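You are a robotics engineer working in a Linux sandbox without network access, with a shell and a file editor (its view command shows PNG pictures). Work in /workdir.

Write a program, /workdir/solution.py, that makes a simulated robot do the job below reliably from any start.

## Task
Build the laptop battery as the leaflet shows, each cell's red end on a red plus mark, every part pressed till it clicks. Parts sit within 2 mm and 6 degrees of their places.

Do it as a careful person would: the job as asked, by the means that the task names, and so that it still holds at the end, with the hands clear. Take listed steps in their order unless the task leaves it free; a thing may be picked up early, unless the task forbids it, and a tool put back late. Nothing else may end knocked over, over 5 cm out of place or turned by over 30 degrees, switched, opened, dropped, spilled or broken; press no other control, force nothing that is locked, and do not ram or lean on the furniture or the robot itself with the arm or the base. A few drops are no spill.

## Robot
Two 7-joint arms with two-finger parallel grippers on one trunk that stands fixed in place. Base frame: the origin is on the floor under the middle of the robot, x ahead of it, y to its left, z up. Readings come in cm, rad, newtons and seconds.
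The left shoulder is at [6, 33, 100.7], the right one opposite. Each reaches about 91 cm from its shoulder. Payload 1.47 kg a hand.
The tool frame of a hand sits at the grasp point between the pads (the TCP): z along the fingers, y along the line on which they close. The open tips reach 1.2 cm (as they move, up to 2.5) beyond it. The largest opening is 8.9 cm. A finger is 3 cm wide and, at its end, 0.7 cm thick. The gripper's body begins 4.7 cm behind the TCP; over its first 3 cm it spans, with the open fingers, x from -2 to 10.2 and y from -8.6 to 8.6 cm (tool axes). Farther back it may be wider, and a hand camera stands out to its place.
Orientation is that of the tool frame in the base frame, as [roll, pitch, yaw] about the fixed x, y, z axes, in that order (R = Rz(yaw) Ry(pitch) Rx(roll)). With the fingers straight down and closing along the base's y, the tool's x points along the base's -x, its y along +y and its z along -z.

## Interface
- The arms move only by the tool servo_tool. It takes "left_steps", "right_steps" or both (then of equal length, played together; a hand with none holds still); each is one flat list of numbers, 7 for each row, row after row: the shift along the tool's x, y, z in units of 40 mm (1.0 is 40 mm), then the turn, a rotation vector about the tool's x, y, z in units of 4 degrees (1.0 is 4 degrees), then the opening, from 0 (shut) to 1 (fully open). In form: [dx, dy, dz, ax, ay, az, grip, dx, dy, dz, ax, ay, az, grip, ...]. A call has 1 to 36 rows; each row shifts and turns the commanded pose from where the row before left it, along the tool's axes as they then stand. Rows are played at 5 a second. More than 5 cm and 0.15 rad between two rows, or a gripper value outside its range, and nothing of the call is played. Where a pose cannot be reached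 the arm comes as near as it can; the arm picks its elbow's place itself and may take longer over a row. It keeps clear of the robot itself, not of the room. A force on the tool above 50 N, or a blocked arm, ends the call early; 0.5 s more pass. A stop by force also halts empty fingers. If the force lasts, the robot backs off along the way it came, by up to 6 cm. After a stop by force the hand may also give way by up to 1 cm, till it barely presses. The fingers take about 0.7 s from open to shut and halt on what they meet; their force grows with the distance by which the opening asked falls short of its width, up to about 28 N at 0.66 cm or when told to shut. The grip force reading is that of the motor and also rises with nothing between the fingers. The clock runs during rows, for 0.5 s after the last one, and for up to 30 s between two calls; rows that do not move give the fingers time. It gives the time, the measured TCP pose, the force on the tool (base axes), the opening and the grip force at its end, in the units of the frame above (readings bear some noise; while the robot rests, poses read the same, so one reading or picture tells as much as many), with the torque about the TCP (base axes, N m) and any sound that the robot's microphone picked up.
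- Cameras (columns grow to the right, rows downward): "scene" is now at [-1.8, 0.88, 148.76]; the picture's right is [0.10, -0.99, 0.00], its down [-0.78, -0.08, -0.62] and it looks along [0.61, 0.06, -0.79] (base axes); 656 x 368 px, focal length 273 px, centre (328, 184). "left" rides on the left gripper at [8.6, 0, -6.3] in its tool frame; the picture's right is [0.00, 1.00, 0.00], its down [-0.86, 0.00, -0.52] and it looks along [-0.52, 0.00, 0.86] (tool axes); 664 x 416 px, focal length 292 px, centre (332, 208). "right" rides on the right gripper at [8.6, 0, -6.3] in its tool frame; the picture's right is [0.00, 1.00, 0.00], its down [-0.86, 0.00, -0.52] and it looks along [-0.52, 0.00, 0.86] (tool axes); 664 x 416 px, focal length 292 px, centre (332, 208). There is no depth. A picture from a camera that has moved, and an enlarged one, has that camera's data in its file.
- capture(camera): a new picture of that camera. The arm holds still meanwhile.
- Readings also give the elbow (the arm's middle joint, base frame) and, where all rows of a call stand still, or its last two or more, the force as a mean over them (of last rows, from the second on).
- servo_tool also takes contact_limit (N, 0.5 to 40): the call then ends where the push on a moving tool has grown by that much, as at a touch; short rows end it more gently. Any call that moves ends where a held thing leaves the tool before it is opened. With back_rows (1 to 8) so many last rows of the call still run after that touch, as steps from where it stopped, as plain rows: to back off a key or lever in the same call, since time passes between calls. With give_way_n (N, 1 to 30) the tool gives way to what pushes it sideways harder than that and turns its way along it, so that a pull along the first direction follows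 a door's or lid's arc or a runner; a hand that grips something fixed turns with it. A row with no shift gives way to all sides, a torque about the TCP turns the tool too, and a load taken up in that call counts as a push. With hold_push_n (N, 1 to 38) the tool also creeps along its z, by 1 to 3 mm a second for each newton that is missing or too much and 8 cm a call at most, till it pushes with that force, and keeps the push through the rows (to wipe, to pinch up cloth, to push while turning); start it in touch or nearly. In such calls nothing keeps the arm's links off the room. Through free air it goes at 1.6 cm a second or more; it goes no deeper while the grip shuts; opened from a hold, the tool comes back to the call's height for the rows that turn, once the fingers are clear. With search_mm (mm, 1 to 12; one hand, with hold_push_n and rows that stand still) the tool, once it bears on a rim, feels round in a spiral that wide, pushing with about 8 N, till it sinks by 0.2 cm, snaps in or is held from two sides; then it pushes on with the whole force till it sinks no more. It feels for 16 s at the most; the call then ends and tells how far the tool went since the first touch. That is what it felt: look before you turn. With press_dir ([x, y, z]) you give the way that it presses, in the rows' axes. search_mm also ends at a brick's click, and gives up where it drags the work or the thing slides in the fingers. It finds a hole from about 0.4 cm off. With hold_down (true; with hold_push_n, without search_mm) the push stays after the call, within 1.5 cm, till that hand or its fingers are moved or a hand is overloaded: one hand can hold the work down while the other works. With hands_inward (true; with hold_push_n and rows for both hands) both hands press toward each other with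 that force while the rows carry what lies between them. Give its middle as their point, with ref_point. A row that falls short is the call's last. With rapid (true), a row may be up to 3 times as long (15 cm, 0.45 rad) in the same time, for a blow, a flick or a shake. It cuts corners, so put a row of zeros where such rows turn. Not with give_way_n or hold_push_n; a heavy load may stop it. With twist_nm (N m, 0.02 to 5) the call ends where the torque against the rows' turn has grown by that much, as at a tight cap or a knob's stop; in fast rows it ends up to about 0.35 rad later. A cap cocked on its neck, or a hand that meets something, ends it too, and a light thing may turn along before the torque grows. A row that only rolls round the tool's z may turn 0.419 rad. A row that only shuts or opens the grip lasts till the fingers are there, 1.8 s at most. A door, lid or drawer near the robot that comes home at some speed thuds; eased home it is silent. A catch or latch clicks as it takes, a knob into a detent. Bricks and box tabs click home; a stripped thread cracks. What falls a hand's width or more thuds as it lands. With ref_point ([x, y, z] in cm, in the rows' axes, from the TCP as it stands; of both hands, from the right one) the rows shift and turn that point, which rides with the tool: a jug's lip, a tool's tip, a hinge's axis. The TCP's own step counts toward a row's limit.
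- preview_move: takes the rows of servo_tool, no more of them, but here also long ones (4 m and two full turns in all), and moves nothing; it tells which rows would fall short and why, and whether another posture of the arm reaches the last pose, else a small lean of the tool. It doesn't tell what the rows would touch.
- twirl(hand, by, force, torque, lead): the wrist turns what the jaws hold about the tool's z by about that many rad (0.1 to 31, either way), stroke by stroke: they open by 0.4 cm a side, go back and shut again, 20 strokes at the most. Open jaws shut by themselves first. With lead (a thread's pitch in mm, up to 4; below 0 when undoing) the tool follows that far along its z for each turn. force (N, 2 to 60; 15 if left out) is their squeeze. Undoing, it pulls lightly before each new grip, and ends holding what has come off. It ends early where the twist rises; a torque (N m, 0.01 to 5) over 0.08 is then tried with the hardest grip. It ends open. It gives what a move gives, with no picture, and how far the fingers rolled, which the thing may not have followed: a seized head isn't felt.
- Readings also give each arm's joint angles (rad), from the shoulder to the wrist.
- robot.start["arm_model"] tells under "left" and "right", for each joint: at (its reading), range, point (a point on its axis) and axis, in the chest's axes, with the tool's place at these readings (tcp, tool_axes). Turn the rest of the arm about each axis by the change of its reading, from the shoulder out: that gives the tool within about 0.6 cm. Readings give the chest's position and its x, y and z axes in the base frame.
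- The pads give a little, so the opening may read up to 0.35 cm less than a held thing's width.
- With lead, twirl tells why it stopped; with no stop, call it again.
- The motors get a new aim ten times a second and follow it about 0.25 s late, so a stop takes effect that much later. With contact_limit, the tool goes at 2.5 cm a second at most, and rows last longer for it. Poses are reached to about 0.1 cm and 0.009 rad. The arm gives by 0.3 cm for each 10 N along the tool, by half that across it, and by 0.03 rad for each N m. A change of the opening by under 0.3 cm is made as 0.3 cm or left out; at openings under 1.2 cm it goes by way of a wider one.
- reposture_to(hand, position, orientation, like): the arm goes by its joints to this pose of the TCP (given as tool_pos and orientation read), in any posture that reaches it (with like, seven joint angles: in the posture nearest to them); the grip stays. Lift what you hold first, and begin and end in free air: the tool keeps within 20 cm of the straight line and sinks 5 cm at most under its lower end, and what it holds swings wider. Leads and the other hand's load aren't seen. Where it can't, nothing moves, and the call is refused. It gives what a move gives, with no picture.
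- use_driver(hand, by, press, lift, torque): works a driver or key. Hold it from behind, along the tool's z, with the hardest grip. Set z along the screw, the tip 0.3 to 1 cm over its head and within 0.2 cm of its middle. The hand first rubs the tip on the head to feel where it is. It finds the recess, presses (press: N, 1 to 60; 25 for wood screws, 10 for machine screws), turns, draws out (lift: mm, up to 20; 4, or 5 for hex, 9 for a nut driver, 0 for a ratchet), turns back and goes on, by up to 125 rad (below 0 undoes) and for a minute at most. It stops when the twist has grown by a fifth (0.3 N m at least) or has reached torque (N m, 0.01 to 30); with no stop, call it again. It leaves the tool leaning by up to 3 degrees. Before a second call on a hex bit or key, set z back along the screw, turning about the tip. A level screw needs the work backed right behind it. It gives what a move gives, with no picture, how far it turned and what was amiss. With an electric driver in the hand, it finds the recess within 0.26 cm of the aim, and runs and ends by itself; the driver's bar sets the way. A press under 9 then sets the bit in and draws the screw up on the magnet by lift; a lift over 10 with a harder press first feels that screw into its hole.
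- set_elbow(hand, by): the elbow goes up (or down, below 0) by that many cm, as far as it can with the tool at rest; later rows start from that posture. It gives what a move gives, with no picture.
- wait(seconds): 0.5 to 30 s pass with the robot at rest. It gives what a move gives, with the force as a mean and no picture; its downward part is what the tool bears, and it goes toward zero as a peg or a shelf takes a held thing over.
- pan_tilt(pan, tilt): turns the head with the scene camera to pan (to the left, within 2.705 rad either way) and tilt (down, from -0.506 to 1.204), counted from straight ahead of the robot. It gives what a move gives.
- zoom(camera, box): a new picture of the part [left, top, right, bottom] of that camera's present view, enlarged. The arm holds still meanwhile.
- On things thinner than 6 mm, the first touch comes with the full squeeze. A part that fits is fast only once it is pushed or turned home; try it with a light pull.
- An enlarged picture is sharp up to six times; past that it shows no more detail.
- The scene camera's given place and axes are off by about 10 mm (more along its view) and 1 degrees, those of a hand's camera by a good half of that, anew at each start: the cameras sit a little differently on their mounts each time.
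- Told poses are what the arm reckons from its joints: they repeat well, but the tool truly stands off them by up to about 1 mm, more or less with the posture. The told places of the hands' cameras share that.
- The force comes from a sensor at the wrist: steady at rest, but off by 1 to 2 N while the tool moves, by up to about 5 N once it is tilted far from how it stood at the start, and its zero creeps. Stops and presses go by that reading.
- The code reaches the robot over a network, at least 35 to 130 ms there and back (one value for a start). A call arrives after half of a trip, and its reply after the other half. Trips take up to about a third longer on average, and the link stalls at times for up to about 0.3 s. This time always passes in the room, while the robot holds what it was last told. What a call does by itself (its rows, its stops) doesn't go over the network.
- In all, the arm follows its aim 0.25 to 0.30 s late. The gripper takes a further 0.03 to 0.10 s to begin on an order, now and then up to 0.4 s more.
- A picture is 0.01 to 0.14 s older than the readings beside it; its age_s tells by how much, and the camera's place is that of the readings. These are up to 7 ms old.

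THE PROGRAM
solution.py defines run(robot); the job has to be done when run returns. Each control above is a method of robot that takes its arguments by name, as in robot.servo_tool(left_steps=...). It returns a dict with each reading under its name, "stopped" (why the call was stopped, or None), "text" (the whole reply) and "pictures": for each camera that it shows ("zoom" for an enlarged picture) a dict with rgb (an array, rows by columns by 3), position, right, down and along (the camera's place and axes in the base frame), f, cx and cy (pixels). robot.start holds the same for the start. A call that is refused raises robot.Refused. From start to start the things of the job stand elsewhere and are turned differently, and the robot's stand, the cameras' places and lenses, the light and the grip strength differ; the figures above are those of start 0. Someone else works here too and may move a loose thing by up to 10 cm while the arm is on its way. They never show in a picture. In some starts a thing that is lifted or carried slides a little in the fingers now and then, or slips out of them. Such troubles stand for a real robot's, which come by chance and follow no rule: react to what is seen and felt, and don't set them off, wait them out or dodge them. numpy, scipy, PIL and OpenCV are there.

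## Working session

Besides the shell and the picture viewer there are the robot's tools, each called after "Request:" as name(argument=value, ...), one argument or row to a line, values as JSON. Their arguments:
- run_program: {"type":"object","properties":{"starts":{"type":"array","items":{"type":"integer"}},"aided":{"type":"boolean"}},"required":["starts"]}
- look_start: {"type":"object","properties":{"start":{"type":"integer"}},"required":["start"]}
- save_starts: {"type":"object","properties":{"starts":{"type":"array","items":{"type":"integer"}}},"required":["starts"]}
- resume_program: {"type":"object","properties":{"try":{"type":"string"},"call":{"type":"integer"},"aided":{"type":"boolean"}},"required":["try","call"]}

Start 0 reads:
clock: 0.0
left_tool_pos: [38.97, 24.96, 109.21]
left_orientation: [3.14, 0.0, 3.14]
left_contact_force: [0.0, 0.0, 0.0]
left_moment: [0.0, 0.0, 0.0]
left_opening: 8.88
left_finger_force: 0.0
left_joint angles: [1.044, -0.588, -0.572, 2.114, -0.307, 1.541, -2.581]
left_elbow: [2.12, 45.3, 127.5]
right_tool_pos: [30.32, -49.5, 105.73]
right_orientation: [3.141, 0.0, 3.141]
right_contact_force: [0.0, 0.0, 0.0]
right_moment: [0.0, 0.0, 0.0]
right_opening: 8.88
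right_finger_force: 0.0
right_joint angles: [-1.265, -0.738, 0.463, 2.332, 0.305, 1.497, 2.206]
right_elbow: [3.4, -16.79, 125.49]
chest position: [0.01, 0.01, 100.7]
chest axes: [[1.0, 0.0, 0.0], [0.0, 1.0, 0.0], [0.0, 0.0, 1.0]]
head pan, tilt: [0.105, 0.908]
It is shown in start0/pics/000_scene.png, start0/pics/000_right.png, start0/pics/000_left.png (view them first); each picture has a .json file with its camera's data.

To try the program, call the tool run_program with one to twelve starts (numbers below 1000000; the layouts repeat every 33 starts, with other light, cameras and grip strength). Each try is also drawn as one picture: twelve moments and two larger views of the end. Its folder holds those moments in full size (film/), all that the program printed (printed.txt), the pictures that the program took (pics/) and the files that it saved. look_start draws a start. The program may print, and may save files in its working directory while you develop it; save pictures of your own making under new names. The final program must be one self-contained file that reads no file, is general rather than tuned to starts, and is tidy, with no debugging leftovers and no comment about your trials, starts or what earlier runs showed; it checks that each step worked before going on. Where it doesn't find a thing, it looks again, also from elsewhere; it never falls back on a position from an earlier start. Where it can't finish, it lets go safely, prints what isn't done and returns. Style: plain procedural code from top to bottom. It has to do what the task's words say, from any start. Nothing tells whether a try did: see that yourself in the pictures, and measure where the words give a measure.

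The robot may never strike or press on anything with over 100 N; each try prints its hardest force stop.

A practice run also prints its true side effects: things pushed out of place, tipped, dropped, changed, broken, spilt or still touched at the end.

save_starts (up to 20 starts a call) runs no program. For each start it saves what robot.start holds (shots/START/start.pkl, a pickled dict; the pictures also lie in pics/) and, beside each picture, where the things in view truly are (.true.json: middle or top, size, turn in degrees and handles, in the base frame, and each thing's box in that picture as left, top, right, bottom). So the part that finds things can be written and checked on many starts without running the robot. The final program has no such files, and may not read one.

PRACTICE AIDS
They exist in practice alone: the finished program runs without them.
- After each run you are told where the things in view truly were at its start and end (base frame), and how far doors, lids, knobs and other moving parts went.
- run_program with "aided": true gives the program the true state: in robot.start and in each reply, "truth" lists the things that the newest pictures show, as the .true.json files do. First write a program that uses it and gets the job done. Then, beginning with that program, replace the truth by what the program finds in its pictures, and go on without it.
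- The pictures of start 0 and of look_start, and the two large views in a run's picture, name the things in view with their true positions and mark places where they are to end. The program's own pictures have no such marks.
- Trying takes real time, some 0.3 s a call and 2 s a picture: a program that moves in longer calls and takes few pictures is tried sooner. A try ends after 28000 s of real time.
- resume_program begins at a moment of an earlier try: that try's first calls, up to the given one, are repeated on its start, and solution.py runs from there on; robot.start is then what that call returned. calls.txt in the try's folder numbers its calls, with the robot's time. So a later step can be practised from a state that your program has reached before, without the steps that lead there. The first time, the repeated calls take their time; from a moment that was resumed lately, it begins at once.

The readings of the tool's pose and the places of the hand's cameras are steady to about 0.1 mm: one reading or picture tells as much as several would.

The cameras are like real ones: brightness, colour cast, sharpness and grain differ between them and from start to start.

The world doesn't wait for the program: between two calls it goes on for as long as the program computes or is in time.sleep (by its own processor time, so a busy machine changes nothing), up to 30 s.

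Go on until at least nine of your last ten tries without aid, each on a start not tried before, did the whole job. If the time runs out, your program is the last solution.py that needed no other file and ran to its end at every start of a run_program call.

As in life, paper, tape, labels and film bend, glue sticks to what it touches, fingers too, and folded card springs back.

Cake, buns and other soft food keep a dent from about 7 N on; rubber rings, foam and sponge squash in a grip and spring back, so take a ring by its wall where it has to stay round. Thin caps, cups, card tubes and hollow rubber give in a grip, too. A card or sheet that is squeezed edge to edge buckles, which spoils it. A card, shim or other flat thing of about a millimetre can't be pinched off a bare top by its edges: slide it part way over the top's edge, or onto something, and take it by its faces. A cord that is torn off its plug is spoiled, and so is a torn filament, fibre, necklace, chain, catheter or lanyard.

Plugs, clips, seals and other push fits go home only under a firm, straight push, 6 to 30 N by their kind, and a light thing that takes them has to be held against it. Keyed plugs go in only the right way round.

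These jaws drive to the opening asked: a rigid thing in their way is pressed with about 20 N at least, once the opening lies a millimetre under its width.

```bash
cd /workdir; ls -laR . | head -50; cat start0/pics/*.json
```

```text
.:
total 16
drwxr-xr-x  4 agent agent 4096 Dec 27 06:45 .
drwxr-xr-x 22 root  root  4096 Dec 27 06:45 ..
drwxr-xr-x  2 agent agent 4096 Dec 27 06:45 pics
drwxr-xr-x  3 agent agent 4096 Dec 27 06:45 start0

./pics:
total 8
drwxr-xr-x 2 agent agent 4096 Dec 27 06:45 .
drwxr-xr-x 4 agent agent 4096 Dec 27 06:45 ..

./start0:
total 12
drwxr-xr-x 3 agent agent 4096 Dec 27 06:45 .
drwxr-xr-x 4 agent agent 4096 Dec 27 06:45 ..
drwxr-xr-x 2 agent agent 4096 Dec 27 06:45 pics

./start0/pics:
total 1036
drwxr-xr-x 2 agent agent   4096 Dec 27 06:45 .
drwxr-xr-x 3 agent agent   4096 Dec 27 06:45 ..
-rw-r--r-- 1 agent agent    191 Jan  1  1970 000_left.json
-rw-r--r-- 1 agent agent 376065 Jan  1  1970 000_left.png
-rw-r--r-- 1 agent agent    195 Jan  1  1970 000_right.json
-rw-r--r-- 1 agent agent 315498 Jan  1  1970 000_right.png
-rw-r--r-- 1 agent agent    194 Jan  1  1970 000_scene.json
-rw-r--r-- 1 agent agent 342216 Jan  1  1970 000_scene.png
{"position": [30.43, 24.97, 115.44], "right": [0.0003, 1.0, 0.0003], "down": [0.8554, -0.0004, 0.518], "along": [0.518, 0.0002, -0.8554], "f": 291.8, "cx": 332.0, "cy": 208.0, "age_s": 0.045}{"position": [21.65, -49.46, 112.04], "right": [0.0001, 1.0, -0.0009], "down": [0.8551, 0.0004, 0.5185], "along": [0.5185, -0.0009, -0.8551], "f": 291.8, "cx": 332.0, "cy": 208.0, "age_s": 0.044}{"position": [-1.8, 0.88, 148.76], "right": [0.1048, -0.9945, 0.0], "down": [-0.7833, -0.0826, -0.6161], "along": [0.6127, 0.0646, -0.7876], "f": 272.6, "cx": 328.0, "cy": 184.0, "age_s": 0.028}
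```

View /workdir/start0/pics/000_scene.png

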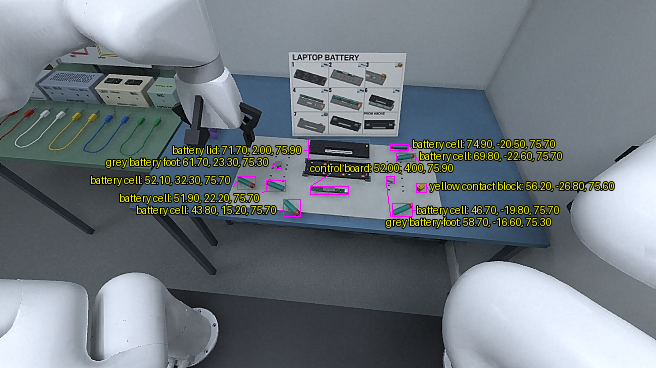

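View /workdir/start0/pics/000_right.png

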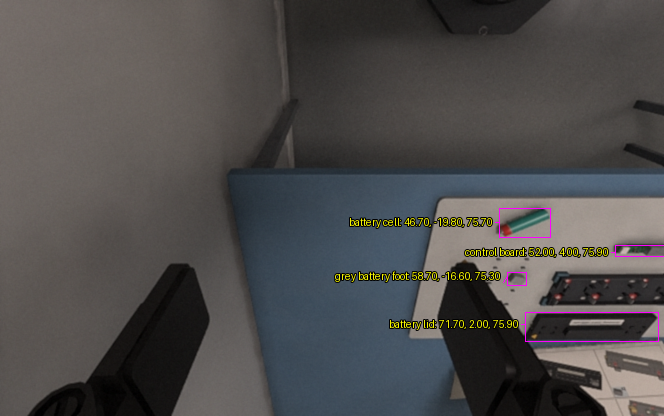

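View /workdir/start0/pics/000_left.png

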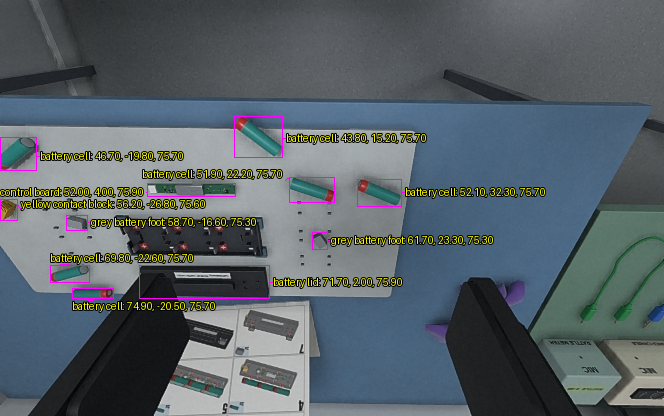

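```bash
cd /workdir; cat > solution.py <<'EOF'
import numpy as np
from PIL import Image
def run(robot):
    print({k:v for k,v in robot.start.items() if k not in ('pictures',)})
    for i,box in enumerate([[280,45,420,140],[288,58,348,100],[345,58,405,100],[288,85,348,137],[345,85,405,137],[290,130,400,200],[225,140,335,220],[360,135,460,220]]):
        r=robot.zoom(camera='scene',box=box)
        p=r['pictures']['zoom']
        print(p['rgb'].shape,{k:v for k,v in p.items() if k!='rgb'})
    print(r['text'])
EOF
nproc; free -g; python3 -c "import cv2,scipy,numpy;print(cv2.__version__,scipy.__version__,numpy.__version__)"; pip list 2>/dev/null
```

```text
2
               total        used        free      shared  buff/cache   available
Mem:               3           0           3           0           0           3
Swap:              0           0           0
4.12.0 1.16.1 2.3.5
```

Request:
run_program(
  starts=[0],
  aided=true,
)

```text
start 0: the program ran to its end; ended at 1 s after 8 calls; force stops 0; side effects: none; picture: runs/001_start0/film.png
truly, at the start (base frame, cm): control board middle [52.0, 4.0, 75.9], turned -90.0 degrees; yellow contact block middle [56.2, -26.8, 75.6], turned 136.0 degrees; battery cell middle [51.9, 22.2, 75.7], turned 70.0 degrees; battery cell middle [74.9, -20.5, 75.7], turned 92.0 degrees; battery cell middle [52.1, 32.3, 75.7], turned -114.0 degrees; battery cell middle [46.7, -19.8, 75.7], turned -59.0 degrees; battery cell middle [43.8, 15.2, 75.7], turned -130.0 degrees; battery cell middle [69.8, -22.6, 75.7], turned -72.0 degrees; battery lid middle [71.7, 2.0, 75.9], turned -90.0 degrees; grey battery foot middle [61.7, 23.3, 75.3], turned 30.0 degrees; grey battery foot middle [58.7, -16.6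, 75.3], turned 72.0 degrees
truly, at the end (base frame, cm): control board middle [52.0, 4.0, 75.9], turned -90.0 degrees; yellow contact block middle [56.2, -26.8, 75.6], turned 136.0 degrees; battery cell middle [51.9, 22.2, 75.7], turned 70.0 degrees; battery cell middle [74.9, -20.5, 75.7], turned 92.0 degrees; battery cell middle [52.1, 32.3, 75.7], turned -114.0 degrees; battery cell middle [46.7, -19.8, 75.7], turned -59.0 degrees; battery cell middle [43.8, 15.2, 75.7], turned -130.0 degrees; battery cell middle [69.8, -22.6, 75.7], turned -72.0 degrees; battery lid middle [71.7, 2.0, 75.9], turned -90.0 degrees; grey battery foot middle [61.7, 23.3, 75.3], turned 30.0 degrees; grey battery foot middle [58.7, -16.6, 75.3], turned 72.0 degrees
 21.67], [3.36, -16.8, 24.83], [25.8, -43.36, 29.71], [25.8, -43.36, 29.71], [30.31, -49.49, 20.01]], 'axis': [[0.0, 0.0, 1.0], [0.9539, 0.3, 0.0], [-0.202, 0.6422, 0.7394], [0.7552, 0.5828, -0.2999], [0.591, -0.8033, -0.0728], [0.8055, 0.5926, 0.0004], [0.0006, -0.0002, -1.0]], 'slides': [False, False, False, False, False, False, False], 'tcp': [30.32, -49.49, 5.03], 'tool_axes': [[-1.0, 0.0006, -0.0006], [0.0006, 1.0, -0.0002], [0.0006, -0.0002, -1.0]]}}}
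(368, 656, 3) {'position': array([ -1.8 ,   0.88, 148.76]), 'right': array([ 0.1048, -0.9945,  0.    ]), 'down': array([-0.7833, -0.0826, -0.6161]), 'along': array([ 0.6127,  0.0646, -0.7876]), 'f': 1055.9, 'cx': 242.8, 'cy': 538.4, 'age_s': 0.041}
(368, 656, 3) {'position': array([ -1.8 ,   0.88, 148.76]), 'right': array([ 0.1048, -0.9945,  0.    ]), 'down': array([-0.7833, -0.0826, -0.6161]), 'along': array([ 0.6127,  0.0646, -0.7876]), 'f': 2388.4, 'cx': 415.6, 'cy': 1104.0, 'age_s': 0.04}
(368, 656, 3) {'position': array([ -1.8 ,   0.88, 148.76]), 'right': array([ 0.1048, -0.9945,  0.    ]), 'down': array([-0.7833, -0.0826, -0.6161]), 'along': array([ 0.6127,  0.0646, -0.7876]), 'f': 2388.4, 'cx': -83.8, 'cy': 1104.0, 'age_s': 0.016}
(368, 656, 3) {'position': array([ -1.8 ,   0.88, 148.76]), 'right': array([ 0.1048, -0.9945,  0.    ]), 'down': array([-0.7833, -0.0826, -0.6161]), 'along': array([ 0.6127,  0.0646, -0.7876]), 'f': 1929.1, 'cx': 398.8, 'cy': 700.6, 'age_s': 0.016}
(368, 656, 3) {'position': array([ -1.8 ,   0.88, 148.76]), 'right': array([ 0.1048, -0.9945,  0.    ]), 'down': array([-0.7833, -0.0826, -0.6161]), 'along': array([ 0.6127,  0.0646, -0.7876]), 'f': 1929.1, 'cx': -4.6, 'cy': 700.6, 'age_s': 0.049}
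(368, 656, 3) {'position': array([ -1.8 ,   0.88, 148.76]), 'right': array([ 0.1048, -0.9945,  0.    ]), 'down': array([-0.7833, -0.0826, -0.6161]), 'along': array([ 0.6127,  0.0646, -0.7876]), 'f': 1433.0, 'cx': 238.6, 'cy': 283.9, 'age_s': 0.049}
(368, 656, 3) {'position': array([ -1.8 ,   0.88, 148.76]), 'right': array([ 0.1048, -0.9945,  0.    ]), 'down': array([-0.7833, -0.0826, -0.6161]), 'along': array([ 0.6127,  0.0646, -0.7876]), 'f': 1253.9, 'cx': 548.8, 'cy': 202.4, 'age_s': 0.038}
(368, 656, 3) {'position': array([ -1.8 ,   0.88, 148.76]), 'right': array([ 0.1048, -0.9945,  0.    ]), 'down': array([-0.7833, -0.0826, -0.6161]), 'along': array([ 0.6127,  0.0646, -0.7876]), 'f': 1180.1, 'cx': -27.0, 'cy': 212.1, 'age_s': 0.038}
4.33 times; it has an f, cx and cy of its own
```

Request:
save_starts(
  starts=[0,1,2,3,4,5,6,7,8,9,10,11,12,13,14,15,16,17,18,19],
)

```text
shots/0: start.pkl, pics/000_scene.true.json, pics/000_right.true.json, pics/000_left.true.json
shots/1: start.pkl, pics/000_scene.true.json, pics/000_right.true.json, pics/000_left.true.json
shots/2: start.pkl, pics/000_scene.true.json, pics/000_right.true.json, pics/000_left.true.json
shots/3: start.pkl, pics/000_scene.true.json, pics/000_right.true.json, pics/000_left.true.json
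shots/4: start.pkl, pics/000_scene.true.json, pics/000_right.true.json, pics/000_left.true.json
shots/5: start.pkl, pics/000_scene.true.json, pics/000_right.true.json, pics/000_left.true.json
shots/6: start.pkl, pics/000_scene.true.json, pics/000_right.true.json, pics/000_left.true.json
shots/7: start.pkl, pics/000_scene.true.json, pics/000_right.true.json, pics/000_left.true.json
shots/8: start.pkl, pics/000_scene.true.json, pics/000_right.true.json, pics/000_left.true.json
shots/9: start.pkl, pics/000_scene.true.json, pics/000_right.true.json, pics/000_left.true.json
shots/10: start.pkl, pics/000_scene.true.json, pics/000_right.true.json, pics/000_left.true.json
shots/11: start.pkl, pics/000_scene.true.json, pics/000_right.true.json, pics/000_left.true.json
shots/12: start.pkl, pics/000_scene.true.json, pics/000_right.true.json, pics/000_left.true.json
shots/13: start.pkl, pics/000_scene.true.json, pics/000_right.true.json, pics/000_left.true.json
shots/14: start.pkl, pics/000_scene.true.json, pics/000_right.true.json, pics/000_left.true.json
shots/15: start.pkl, pics/000_scene.true.json, pics/000_right.true.json, pics/000_left.true.json
shots/16: start.pkl, pics/000_scene.true.json, pics/000_right.true.json, pics/000_left.true.json
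shots/17: start.pkl, pics/000_scene.true.json, pics/000_right.true.json, pics/000_left.true.json
shots/18: start.pkl, pics/000_scene.true.json, pics/000_right.true.json, pics/000_left.true.json
shots/19: start.pkl, pics/000_scene.true.json, pics/000_right.true.json, pics/000_left.true.json
```

```bash
cd /workdir; ls -R runs | head -60; cat runs/001_start0/printed.txt | head -c 6000; echo; cat shots/0/pics/000_scene.true.json
```

```text
runs:
001_start0

runs/001_start0:
calls.txt
film
film.png
pics
printed.txt
solution.py

runs/001_start0/film:
00_0s.png
01_0s.png
02_0s.png
03_0s.png
04_0s.png
05_0s.png
06_1s.png
07_1s.png
08_1s.png
09_1s.png
10_1s.png
11_1s.png

runs/001_start0/pics:
000_left.json
000_left.png
000_right.json
000_right.png
000_scene.json
000_scene.png
001_zoom.json
001_zoom.png
002_zoom.json
002_zoom.png
003_zoom.json
003_zoom.png
004_zoom.json
004_zoom.png
005_zoom.json
005_zoom.png
006_zoom.json
006_zoom.png
007_zoom.json
007_zoom.png
008_zoom.json
008_zoom.png
{'stopped': None, 'text': 'clock: 0.0\nleft_tool_pos: [38.97, 24.96, 109.21]\nleft_orientation: [3.14, 0.0, 3.14]\nleft_contact_force: [0.0, 0.0, 0.0]\nleft_moment: [0.0, 0.0, 0.0]\nleft_opening: 8.88\nleft_finger_force: 0.0\nleft_joint angles: [1.044, -0.588, -0.572, 2.114, -0.307, 1.541, -2.581]\nleft_elbow: [2.12, 45.3, 127.5]\nright_tool_pos: [30.32, -49.5, 105.73]\nright_orientation: [3.141, 0.0, 3.141]\nright_contact_force: [0.0, 0.0, 0.0]\nright_moment: [0.0, 0.0, 0.0]\nright_opening: 8.88\nright_finger_force: 0.0\nright_joint angles: [-1.265, -0.738, 0.463, 2.332, 0.305, 1.497, 2.206]\nright_elbow: [3.4, -16.79, 125.49]\nchest position: [0.01, 0.01, 100.7]\nchest axes: [[1.0, 0.0, 0.0], [0.0, 1.0, 0.0], [0.0, 0.0, 1.0]]\nhead pan, tilt: [0.105, 0.908]', 'clock': 0.0, 'left_tool_pos':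 [38.97, 24.96, 109.21], 'left_orientation': [3.14, 0.0, 3.14], 'left_contact_force': [0.0, 0.0, 0.0], 'left_moment': [0.0, 0.0, 0.0], 'left_opening': 8.88, 'left_finger_force': 0.0, 'left_joint angles': [1.044, -0.588, -0.572, 2.114, -0.307, 1.541, -2.581], 'left_elbow': [2.12, 45.3, 127.5], 'right_tool_pos': [30.32, -49.5, 105.73], 'right_orientation': [3.141, 0.0, 3.141], 'right_contact_force': [0.0, 0.0, 0.0], 'right_moment': [0.0, 0.0, 0.0], 'right_opening': 8.88, 'right_finger_force': 0.0, 'right_joint angles': [-1.265, -0.738, 0.463, 2.332, 0.305, 1.497, 2.206], 'right_elbow': [3.4, -16.79, 125.49], 'chest position': [0.01, 0.01, 100.7], 'chest axes': [[1.0, 0.0, 0.0], [0.0, 1.0, 0.0], [0.0, 0.0, 1.0]], 'head pan, tilt': [0.105, 0.908], 'truth': [{'name': 'control board', 'centre': [52.0, 4.0, 75.9], 'size': [12.9, 1.6, 0.8], 'yaw': -90.0, 'tilt': 0, 'foot_top_z': [75.5, 76.3]}, {'name': 'yellow contact block', 'centre': [56.2, -26.8, 75.6], 'size': [2.8, 1.6, 1.6], 'yaw': 136.0, 'tilt': 0, 'foot_top_z': [74.8, 76.4]}, {'name': 'battery cell', 'centre': [51.9, 22.2, 75.7], 'size': [6.5, 1.8, 1.8], 'yaw': 70.0, 'tilt': 9, 'foot_top_z': [74.7, 76.8]}, {'name': 'battery cell', 'centre': [74.9, -20.5, 75.7], 'size': [6.5, 1.8, 1.8], 'yaw': 92.0, 'tilt': 9, 'foot_top_z': [74.7, 76.8]}, {'name': 'battery cell', 'centre': [52.1, 32.3, 75.7], 'size': [6.5, 1.8, 1.8], 'yaw': -114.0, 'tilt': 9, 'foot_top_z': [74.7, 76.8]}, {'name': 'battery cell', 'centre': [46.7, -19.8, 75.7], 'size': [6.5, 1.8, 1.8], 'yaw': -59.0, 'tilt': 9, 'foot_top_z': [74.7, 76.8]}, {'name': 'battery cell', 'centre': [43.8, 15.2, 75.7], 'size': [6.5, 1.8, 1.8], 'yaw': -130.0, 'tilt': 9, 'foot_top_z': [74.7, 76.8]}, {'name': 'battery cell', 'centre': [69.8, -22.6, 75.7], 'size': [6.5, 1.8, 1.8], 'yaw':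 -72.0, 'tilt': 9, 'foot_top_z': [74.7, 76.8]}, {'name': 'battery lid', 'centre': [71.7, 2.0, 75.9], 'size': [22.6, 6.8, 2.2], 'yaw': -90.0, 'tilt': 0, 'foot_top_z': [74.8, 77.0]}, {'name': 'grey battery foot', 'centre': [61.7, 23.3, 75.3], 'size': [2.4, 1.6, 1.1], 'yaw': 30.0, 'tilt': 0, 'foot_top_z': [74.8, 75.9]}, {'name': 'grey battery foot', 'centre': [58.7, -16.6, 75.3], 'size': [2.4, 1.6, 1.1], 'yaw': 72.0, 'tilt': 0, 'foot_top_z': [74.8, 75.9]}], 'arm_model': {'left': {'at': [1.04406, -0.58835, -0.57299, 2.1129, -0.30683, 1.54165, -2.58169], 'range': [[-3.05433, 3.05433], [-2.02458, 2.05949], [-3.05433, 3.05433], [-0.05236, 3.15905], [-3.05433, 3.05433], [-1.65806, 3.10669], [-3.05433, 3.05433]], 'point': [[6.0, 33.0, 0.0], [6.0, 33.0, 0.0], [-2.17, 47.06, 24.37], [2.13, 45.32, 26.82], [32.55, 28.97, 33.19], [32.55, 28.97, 33.19], [38.98, 24.93, 23.49]], 'axis': [[0.0, 0.0, -1.0], [0.8645, 0.5027, 0.0], [0.279, -0.4798, -0.8318], [0.4997, 0.8123, -0.301], [-0.8464, 0.5317, 0.0297], [0.532, 0.8468, 0.001], [0.0, -0.0011, 1.0]], 'slides': [False, False, False, False, False, False, False], 'tcp': [38.98, 24.95, 8.51], 'tool_axes': [[-1.0, 0.001, 0.0], [0.001, 1.0, 0.0011], [0.0, 0.0011, -1.0]]}, 'right': {'at': [-1.26606, -0.73862, 0.46181, 2.33106, 0.30578, 1.49732, 2.20575], 'range': [[-3.05433, 3.05433], [-2.02458, 2.05949], [-3.05433, 3.05433], [-0.05236, 3.15905], [-3.05433, 3.05433], [-1.65806, 3.10669], [-3.05433, 3.05433]], 'point': [[6.0, -33.0, 0.0], [6.0, -33.0, 0.0], [0.08, -14.18, 21.67], [3.36, -16.8, 24.83], [25.8, -43.36, 29.71], [25.8, -43.36, 29.71], [30.31, -49.49, 20.01]], 'axis': [[0.0, 0.0, 1.0], [0.9539, 0.3, 0.0], [-0.202, 0.6422, 0.7394], [0.7552, 0.5828, -0.2999], [0.591, -0.8033, -0.0728], [0.8055, 0.5926, 0.0004], [0.0006, -0.0002, -1.0]],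 'slides': [False, False, False, False, False, False, False], 'tcp': [30.32, -49.49, 5.03], 'tool_axes': [[-1.0, 0.0006, -0.0006], [0.0006, 1.0, -0.0002], [0.0006, -0.0002, -1.0]]}}}
(368, 656, 3) {'position': array([ -1.8 ,   0.88, 148.76]), 'right': array([ 0.1048, -0.9945,  0.    ]), 'down': array([-0.7833, -0.0826, -0.6161]), 'along': array([ 0.6127,  0.0646, -0.7876]), 'f': 1055.9, 'cx': 242.8, 'cy': 538.4, 'age_s': 0.041}
(368, 656, 3) {'position': array([ -1.8 ,   0.88, 148.76]), 'right': array([ 0.1048, -0.9945,  0.    ]), 'down': array([-0.7833, -0.0826, -0.6161]), 'along': array([ 0.6127,  0.0646, -0.7876]), 'f': 2388.4, 'cx': 415.6, 'cy': 1104.0, 'age_s': 0.04}
(368, 656, 3) {'position': array([ -1.8 ,   0.88, 148.76]), 'right': array([ 0.1048, -0.9945,  0.    ]), 'down': array([-0.7833, -0.0826, -0.6161]), 'along': array([ 0.6127,  0.0646, -0.7876]), 'f': 2388.4, 'cx': -83.8, 'cy': 1104.0, 'age_s': 0.016}
(368, 656, 3) {'position': array([ -1.8 ,   0.88, 148.76]), 'right': array([ 0.1048, -0.9945,  0.    ]), 'down': array([-0.7833, -0.0826, -0.6161]), 'along': array([ 0.6127,  0.0646, -0.7876]), 'f': 1929.1, 'cx': 398.8, 'cy': 700.6, 'age_s': 0.016}
(368, 656, 3) {'position': array([ -1.8 ,   0.88, 148.76]), 'right': array([ 0.1048, -0.9945,  0.    ]), 'down': array([-0.7833, -0.0826, -0.6161]), 'along': array([ 0.6127,  0.0646, -0.7876]), 'f': 1929.1, 'cx': -4.6, 'cy': 700.6, 'age_s': 0.049}
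(368, 656, 3) {'position': array([ -1.8 ,   0.88, 148.76]), 'right': array([ 0.1048, -0.9945,  0.    ]), 'down': array([-0.7833, -0.0826, -0.6161]), 'along': array([ 0
{"time_s": 0.0, "things": [{"name": "control board", "centre": [52.0, 4.0, 75.9], "size": [12.9, 1.6, 0.8], "yaw": -90.0, "tilt": 0, "foot_top_z": [75.5, 76.3], "box": [310, 186, 348, 194]}, {"name": "yellow contact block", "centre": [56.2, -26.8, 75.6], "size": [2.8, 1.6, 1.6], "yaw": 136.0, "tilt": 0, "foot_top_z": [74.8, 76.4], "box": [416, 183, 426, 192]}, {"name": "battery cell", "centre": [51.9, 22.2, 75.7], "size": [6.5, 1.8, 1.8], "yaw": 70.0, "tilt": 9, "foot_top_z": [74.7, 76.8], "box": [266, 180, 285, 191]}, {"name": "battery cell", "centre": [74.9, -20.5, 75.7], "size": [6.5, 1.8, 1.8], "yaw": 92.0, "tilt": 9, "foot_top_z": [74.7, 76.8], "box": [390, 144, 408, 150]}, {"name": "battery cell", "centre": [52.1, 32.3, 75.7], "size": [6.5, 1.8, 1.8], "yaw": -114.0, "tilt": 9, "foot_top_z": [74.7, 76.8], "box": [237, 176, 255, 189]}, {"name": "battery cell", "centre": [46.7, -19.8, 75.7], "size": [6.5, 1.8, 1.8], "yaw": -59.0, "tilt": 9, "foot_top_z": [74.7, 76.8], "box": [392, 203, 412, 216]}, {"name": "battery cell", "centre": [43.8, 15.2, 75.7], "size": [6.5, 1.8, 1.8], "yaw": -130.0, "tilt": 9, "foot_top_z": [74.7, 76.8], "box": [283, 199, 300, 216]}, {"name": "battery cell", "centre": [69.8, -22.6, 75.7], "size": [6.5, 1.8, 1.8], "yaw": -72.0, "tilt": 9, "foot_top_z": [74.7, 76.8], "box": [396, 153, 415, 161]}, {"name": "battery lid", "centre": [71.7, 2.0, 75.9], "size": [22.6, 6.8, 2.2], "yaw": -90.0, "tilt": 0, "foot_top_z": [74.8, 77.0], "box": [308, 139, 369, 159]}, {"name": "grey battery foot", "centre": [61.7, 23.3, 75.3], "size": [2.4, 1.6, 1.1], "yaw": 30.0, "tilt": 0, "foot_top_z": [74.8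, 75.9], "box": [275, 161, 281, 168]}, {"name": "grey battery foot", "centre": [58.7, -16.6, 75.3], "size": [2.4, 1.6, 1.1], "yaw": 72.0, "tilt": 0, "foot_top_z": [74.8, 75.9], "box": [386, 176, 394, 183]}]}
```

View /workdir/runs/001_start0/pics/001_zoom.png

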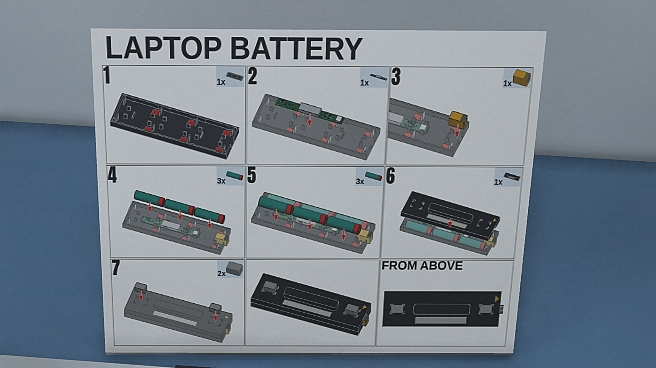

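View /workdir/runs/001_start0/pics/002_zoom.png

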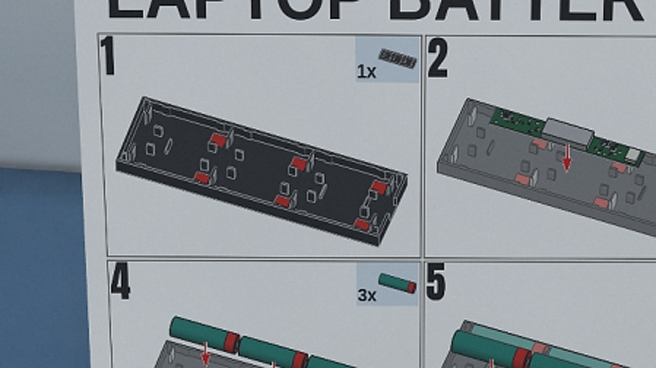

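View /workdir/runs/001_start0/pics/006_zoom.png

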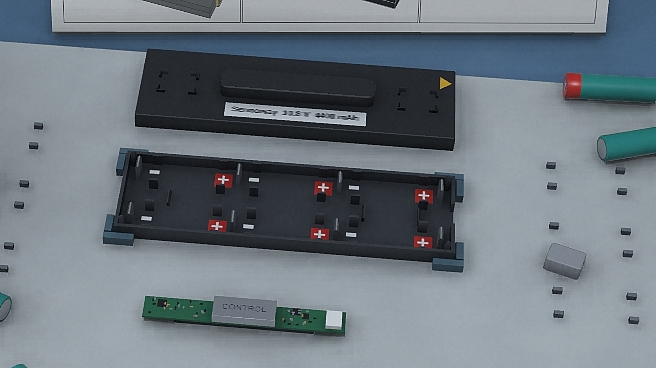

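View /workdir/runs/001_start0/film.png

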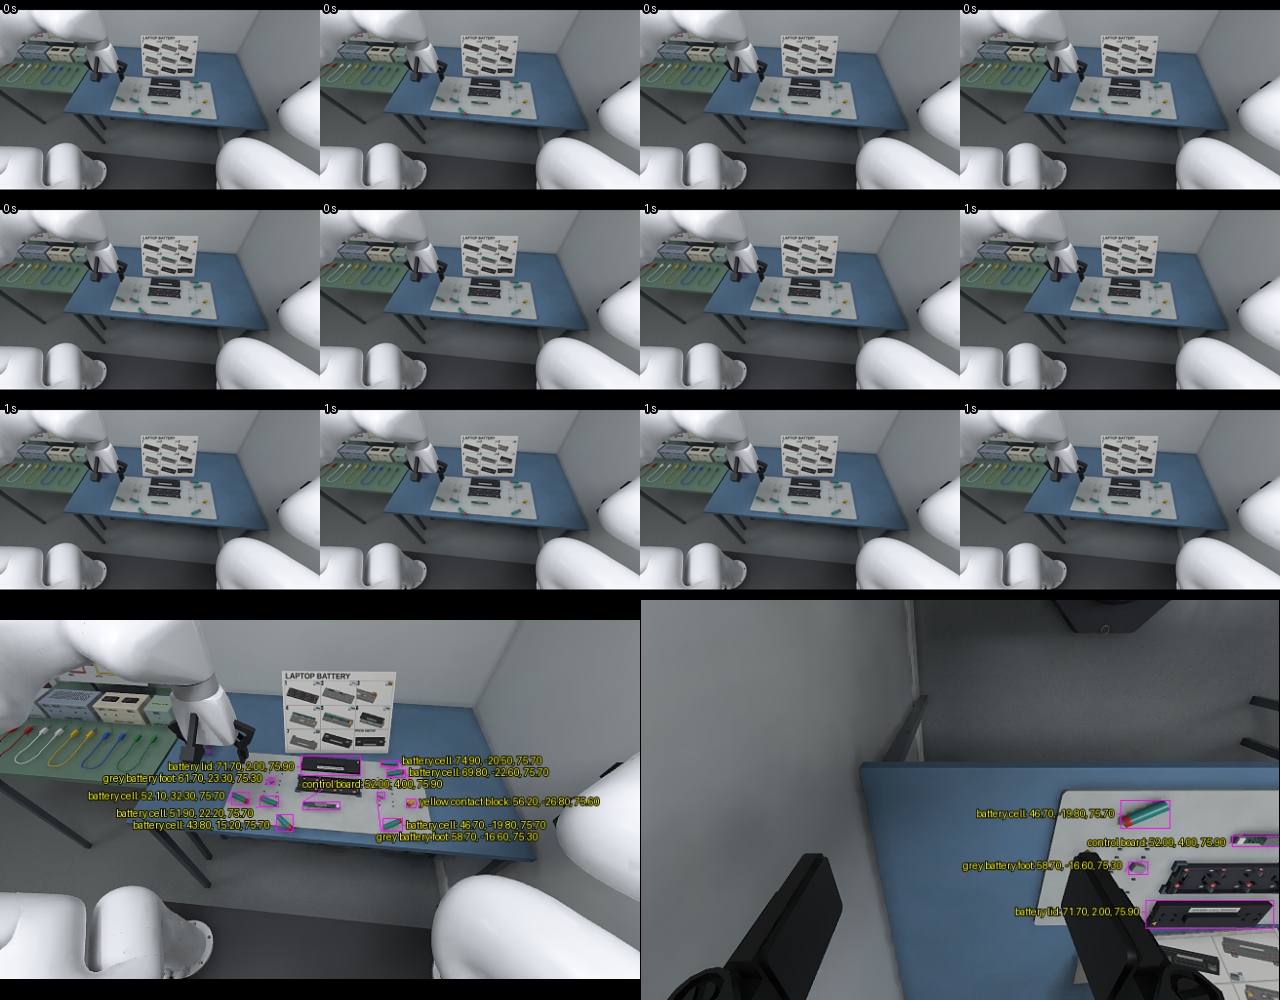

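```bash
cd /workdir; python3 - <<'EOF'
import json,pickle,numpy as np,cv2
ims=[]
for s in range(20):
    st=pickle.load(open(f'shots/{s}/start.pkl','rb'))
    p=st['pictures']['scene']
    print(s,st['left_tool_pos'],st['right_tool_pos'],st['left_orientation'],st['head pan, tilt'],st['chest position'],p['position'],p['f'],p['rgb'].shape, st['pictures']['left']['f'],st['pictures']['left']['rgb'].shape)
    t=json.load(open(f'shots/{s}/pics/000_scene.true.json'))
    print('   ',[(x['name'].split()[-1],x['centre'],x['yaw']) for x in t['things']])
    ims.append(cv2.resize(p['rgb'],(656,368)))
for k in range(2):
    cv2.imwrite(f'pics/ov{k}.png',np.vstack([np.hstack(ims[k*9+r*3:k*9+r*3+3]) for r in range(3)])[:,:,::-1])
EOF
```

```text
0 [38.97, 24.96, 109.21] [30.32, -49.5, 105.73] [3.14, 0.0, 3.14] [0.105, 0.908] [0.01, 0.01, 100.7] [ -1.8    0.88 148.76] 272.6 (368, 656, 3) 291.8 (416, 664, 3)
    [('board', [52.0, 4.0, 75.9], -90.0), ('block', [56.2, -26.8, 75.6], 136.0), ('cell', [51.9, 22.2, 75.7], 70.0), ('cell', [74.9, -20.5, 75.7], 92.0), ('cell', [52.1, 32.3, 75.7], -114.0), ('cell', [46.7, -19.8, 75.7], -59.0), ('cell', [43.8, 15.2, 75.7], -130.0), ('cell', [69.8, -22.6, 75.7], -72.0), ('lid', [71.7, 2.0, 75.9], -90.0), ('foot', [61.7, 23.3, 75.3], 30.0), ('foot', [58.7, -16.6, 75.3], 72.0)]
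1 [39.52, 24.02, 105.98] [45.76, -6.92, 101.8] [3.14, 0.003, 3.14] [-0.038, 0.894] [-0.01, -0.0, 100.7] [ -1.67  -0.33 148.87] 265.5 (368, 656, 3) 291.8 (416, 664, 3)
    [('board', [52.0, 4.0, 75.9], -90.0), ('block', [55.8, -27.7, 75.6], -109.0), ('cell', [58.4, 33.0, 75.7], -9.0), ('cell', [45.8, 2.5, 75.7], 104.0), ('cell', [48.0, 16.3, 75.7], 162.0), ('cell', [45.7, -14.3, 75.7], -32.0), ('cell', [50.0, 28.7, 75.7], 68.0), ('cell', [70.0, -16.7, 75.7], -78.0), ('lid', [71.7, 2.0, 75.9], -90.0), ('foot', [70.4, 22.5, 75.3], 113.0), ('foot', [65.6, -12.3, 75.3], -54.0), ('board', [59.5, 2.0, 74.7], -90.0), ('shell', [61.5, 2.0, 75.6], -90.0)]
2 [42.62, 18.12, 103.21] [42.54, -18.27, 108.21] [3.142, 0.0, -3.14] [0.066, 0.937] [0.0, -0.01, 100.7] [ -1.98   0.55 148.51] 250.1 (368, 656, 3) 291.8 (416, 664, 3)
    [('board', [52.0, -1.0, 75.9], -90.0), ('block', [48.3, -5.0, 75.6], -17.0), ('cell', [49.2, 13.5, 75.7], -178.0), ('cell', [67.4, -32.3, 75.7], 86.0), ('cell', [67.7, 11.5, 75.7], 18.0), ('cell', [43.3, -14.0, 75.7], -142.0), ('cell', [49.7, 23.6, 75.7], 61.0), ('cell', [53.4, -22.4, 75.7], 103.0), ('lid', [71.7, -3.0, 75.9], -90.0), ('foot', [65.7, 30.4, 75.3], 95.0), ('foot', [50.7, -11.6, 75.3], 179.0), ('board', [59.5, -3.0, 74.7], -90.0), ('shell', [61.5, -3.0, 75.6], -90.0)]
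3 [40.12, 23.05, 105.1] [43.69, -15.24, 101.0] [-3.142, 0.0, 3.141] [0.024, 0.887] [0.03, 0.01, 100.71] [ -1.62   0.2  148.94] 264.2 (368, 656, 3) 291.8 (416, 664, 3)
    [('board', [52.0, -1.0, 75.9], -90.0), ('block', [44.0, -17.7, 75.6], 138.0), ('cell', [74.6, 16.3, 75.7], -121.0), ('cell', [51.0, -26.6, 75.7], 113.0), ('cell', [73.4, 23.6, 75.7], 23.0), ('cell', [57.7, -31.2, 75.7], 94.0), ('cell', [57.0, 30.5, 75.7], -120.0), ('cell', [43.7, -3.3, 75.7], 142.0), ('lid', [71.7, -3.0, 75.9], -90.0), ('foot', [51.3, 23.3, 75.3], 101.0), ('foot', [45.5, -21.6, 75.3], -167.0), ('board', [59.5, -3.0, 74.7], -90.0), ('shell', [61.5, -3.0, 75.6], -90.0)]
4 [37.96, 26.5, 108.78] [37.63, -10.9, 108.68] [-3.141, 0.0, 3.142] [0.122, 0.976] [-0.0, 0.01, 100.71] [ -2.3    0.98 148.21] 248.4 (368, 656, 3) 291.8 (416, 664, 3)
    [('board', [42.0, 4.0, 75.9], -90.0), ('block', [58.3, -26.0, 75.6], 132.0), ('cell', [63.4, 24.5, 75.7], -102.0), ('cell', [34.8, -11.3, 75.7], 89.0), ('cell', [55.9, 17.1, 75.7], 144.0), ('cell', [53.3, -16.4, 75.7], -142.0), ('cell', [40.2, 16.2, 75.7], -113.0), ('cell', [63.8, -24.0, 75.7], 92.0), ('lid', [61.7, 2.0, 75.9], -90.0), ('foot', [49.2, 34.7, 75.3], 61.0), ('foot', [65.0, -17.4, 75.3], -159.0), ('board', [49.5, 2.0, 74.7], -90.0), ('shell', [51.5, 2.0, 75.6], -90.0)]
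5 [43.06, 16.91, 100.16] [36.42, -14.34, 109.07] [-3.141, 0.0, 3.142] [-0.094, 0.864] [-0.02, 0.01, 100.7] [ -1.52  -0.83 149.13] 257.1 (368, 656, 3) 291.8 (416, 664, 3)
    [('board', [57.0, -1.0, 75.9], -90.0), ('block', [46.3, -18.7, 74.8], -96.0), ('cell', [53.5, 18.6, 75.7], 109.0), ('cell', [54.4, -29.2, 75.7], -161.0), ('cell', [51.3, 3.5, 75.7], -38.0), ('cell', [50.9, -12.0, 75.7], -82.0), ('cell', [75.9, 28.9, 75.7], -101.0), ('cell', [73.9, -20.9, 75.7], 138.0), ('lid', [76.7, -3.0, 75.9], -90.0), ('foot', [58.0, 28.9, 75.3], -164.0), ('foot', [70.6, -32.7, 75.3], -131.0), ('board', [64.5, -3.0, 74.7], -90.0), ('shell', [66.5, -3.0, 75.6], -90.0)]
6 [38.84, 25.09, 105.42] [44.63, -12.26, 101.1] [-3.142, 0.0, -3.14] [0.318, 0.869] [0.0, 0.0, 100.7] [ -1.94   2.71 149.09] 229.5 (368, 656, 3) 291.8 (416, 664, 3)
    [('board', [52.0, -1.0, 75.9], -90.0), ('block', [46.2, -8.4, 75.6], -107.0), ('cell', [80.5, 20.3, 74.9], 97.0), ('cell', [69.7, -26.8, 75.7], 6.0), ('cell', [46.8, 0.7, 75.7], -92.0), ('cell', [46.0, -14.5, 75.7], 44.0), ('cell', [52.7, 29.5, 75.7], 135.0), ('cell', [53.4, -27.4, 75.7], 95.0), ('lid', [71.7, -3.0, 75.9], -90.0), ('foot', [55.1, 9.3, 75.3], 175.0), ('foot', [55.6, -8.8, 75.3], -70.0), ('board', [59.5, -3.0, 74.7], -90.0), ('shell', [61.5, -3.0, 75.6], -90.0)]
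7 [44.47, 25.14, 100.63] [44.79, -11.68, 102.38] [3.141, 0.0, -3.142] [-0.059, 0.857] [-0.0, -0.01, 100.7] [ -1.44  -0.51 149.19] 219.8 (368, 656, 3) 291.8 (416, 664, 3)
    [('board', [57.0, -1.0, 75.9], -90.0), ('block', [66.5, -18.7, 75.6], 17.0), ('cell', [51.5, 11.7, 75.7], -126.0), ('cell', [73.4, -19.6, 75.7], -175.0), ('cell', [76.3, 27.8, 75.7], -80.0), ('cell', [73.1, -30.0, 75.7], 42.0), ('cell', [63.0, 15.0, 75.7], 41.0), ('cell', [58.5, -30.6, 75.7], 103.0), ('lid', [76.7, -3.0, 75.9], -90.0), ('foot', [76.1, 12.1, 75.3], 131.0), ('foot', [47.5, -15.1, 75.2], 118.0), ('board', [64.5, -3.0, 74.7], -90.0), ('shell', [66.5, -3.0, 75.6], -90.0)]
8 [43.97, 14.44, 104.17] [41.7, -20.15, 108.06] [-3.142, 0.0, -3.14] [0.068, 0.92] [-0.01, 0.01, 100.7] [ -1.86   0.56 148.66] 306.1 (368, 656, 3) 291.8 (416, 664, 3)
    [('board', [52.0, -1.0, 75.9], -90.0), ('block', [42.3, -11.6, 75.4], -156.0), ('cell', [47.8, 2.2, 75.7], 94.0), ('cell', [45.4, -21.0, 75.7], -176.0), ('cell', [68.2, 22.6, 75.7], 40.0), ('cell', [61.1, -30.4, 75.7], -174.0), ('cell', [55.5, 25.6, 75.7], 31.0), ('cell', [48.2, -25.3, 75.7], -1.0), ('lid', [71.3, -9.7, 75.9], 81.0), ('foot', [73.4, 5.7, 75.3], 160.0), ('foot', [73.1, -30.2, 75.3], 105.0), ('board', [59.5, -3.0, 74.7], -90.0), ('shell', [61.5, -3.0, 75.6], -90.0)]
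9 [46.96, 39.25, 108.29] [39.08, -2.71, 106.96] [3.14, 0.0, -3.142] [0.283, 0.946] [0.01, -0.0, 100.7] [ -2.35   2.28 148.43] 270.3 (368, 656, 3) 291.8 (416, 664, 3)
    [('board', [42.0, 14.0, 75.9], -90.0), ('block', [47.5, -7.1, 75.6], -86.0), ('cell', [40.5, 23.9, 75.7], -167.0), ('cell', [58.3, -16.7, 75.7], 104.0), ('cell', [62.3, 39.8, 75.7], -168.0), ('cell', [63.0, -8.7, 75.7], -28.0), ('cell', [38.1, 33.9, 75.7], 21.0), ('cell', [42.8, -14.6, 75.7], -54.0), ('lid', [62.0, 9.2, 75.9], 88.0), ('foot', [43.0, 44.8, 75.3], 70.0), ('foot', [37.1, 0.9, 75.3], -68.0), ('board', [49.5, 12.0, 74.7], -90.0), ('shell', [51.5, 12.0, 75.6], -90.0)]
10 [38.5, 25.55, 109.17] [38.36, -7.69, 106.92] [-3.141, 0.0, -3.141] [0.07, 0.873] [-0.03, 0.02, 100.69] [ -1.55   0.61 149.06] 220.3 (368, 656, 3) 291.8 (416, 664, 3)
    [('board', [52.0, 9.0, 75.9], -90.0), ('block', [44.4, -4.3, 75.6], -89.0), ('cell', [54.5, 28.4, 75.7], -34.0), ('cell', [48.1, 5.9, 75.7], -76.0), ('cell', [72.9, 23.3, 75.7], -127.0), ('cell', [66.8, -22.4, 75.7], 48.0), ('cell', [68.1, 37.2, 75.7], -166.0), ('cell', [70.7, -14.7, 75.7], 38.0), ('lid', [72.5, 2.5, 75.9], -99.0), ('foot', [47.7, 28.4, 75.3], 174.0), ('foot', [53.1, -20.2, 75.3], 175.0), ('board', [59.5, 7.0, 74.7], -90.0), ('shell', [61.5, 7.0, 75.6], -90.0)]
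11 [56.71, 25.49, 99.01] [43.32, -16.39, 99.4] [-3.142, 0.002, -3.14] [-0.188, 0.942] [0.01, -0.01, 100.69] [ -2.14  -1.53 148.47] 229.6 (368, 656, 3) 291.8 (416, 664, 3)Traceback (most recent call last):
  File "<stdin>", line 8, in <module>
KeyError: 'yaw'
```

View /workdir/pics/ov0.png

```text
The path /workdir/pics/ov0.png does not exist. Please provide a valid path.
```

View /workdir/pics/ov1.png

```text
The path /workdir/pics/ov1.png does not exist. Please provide a valid path.
```

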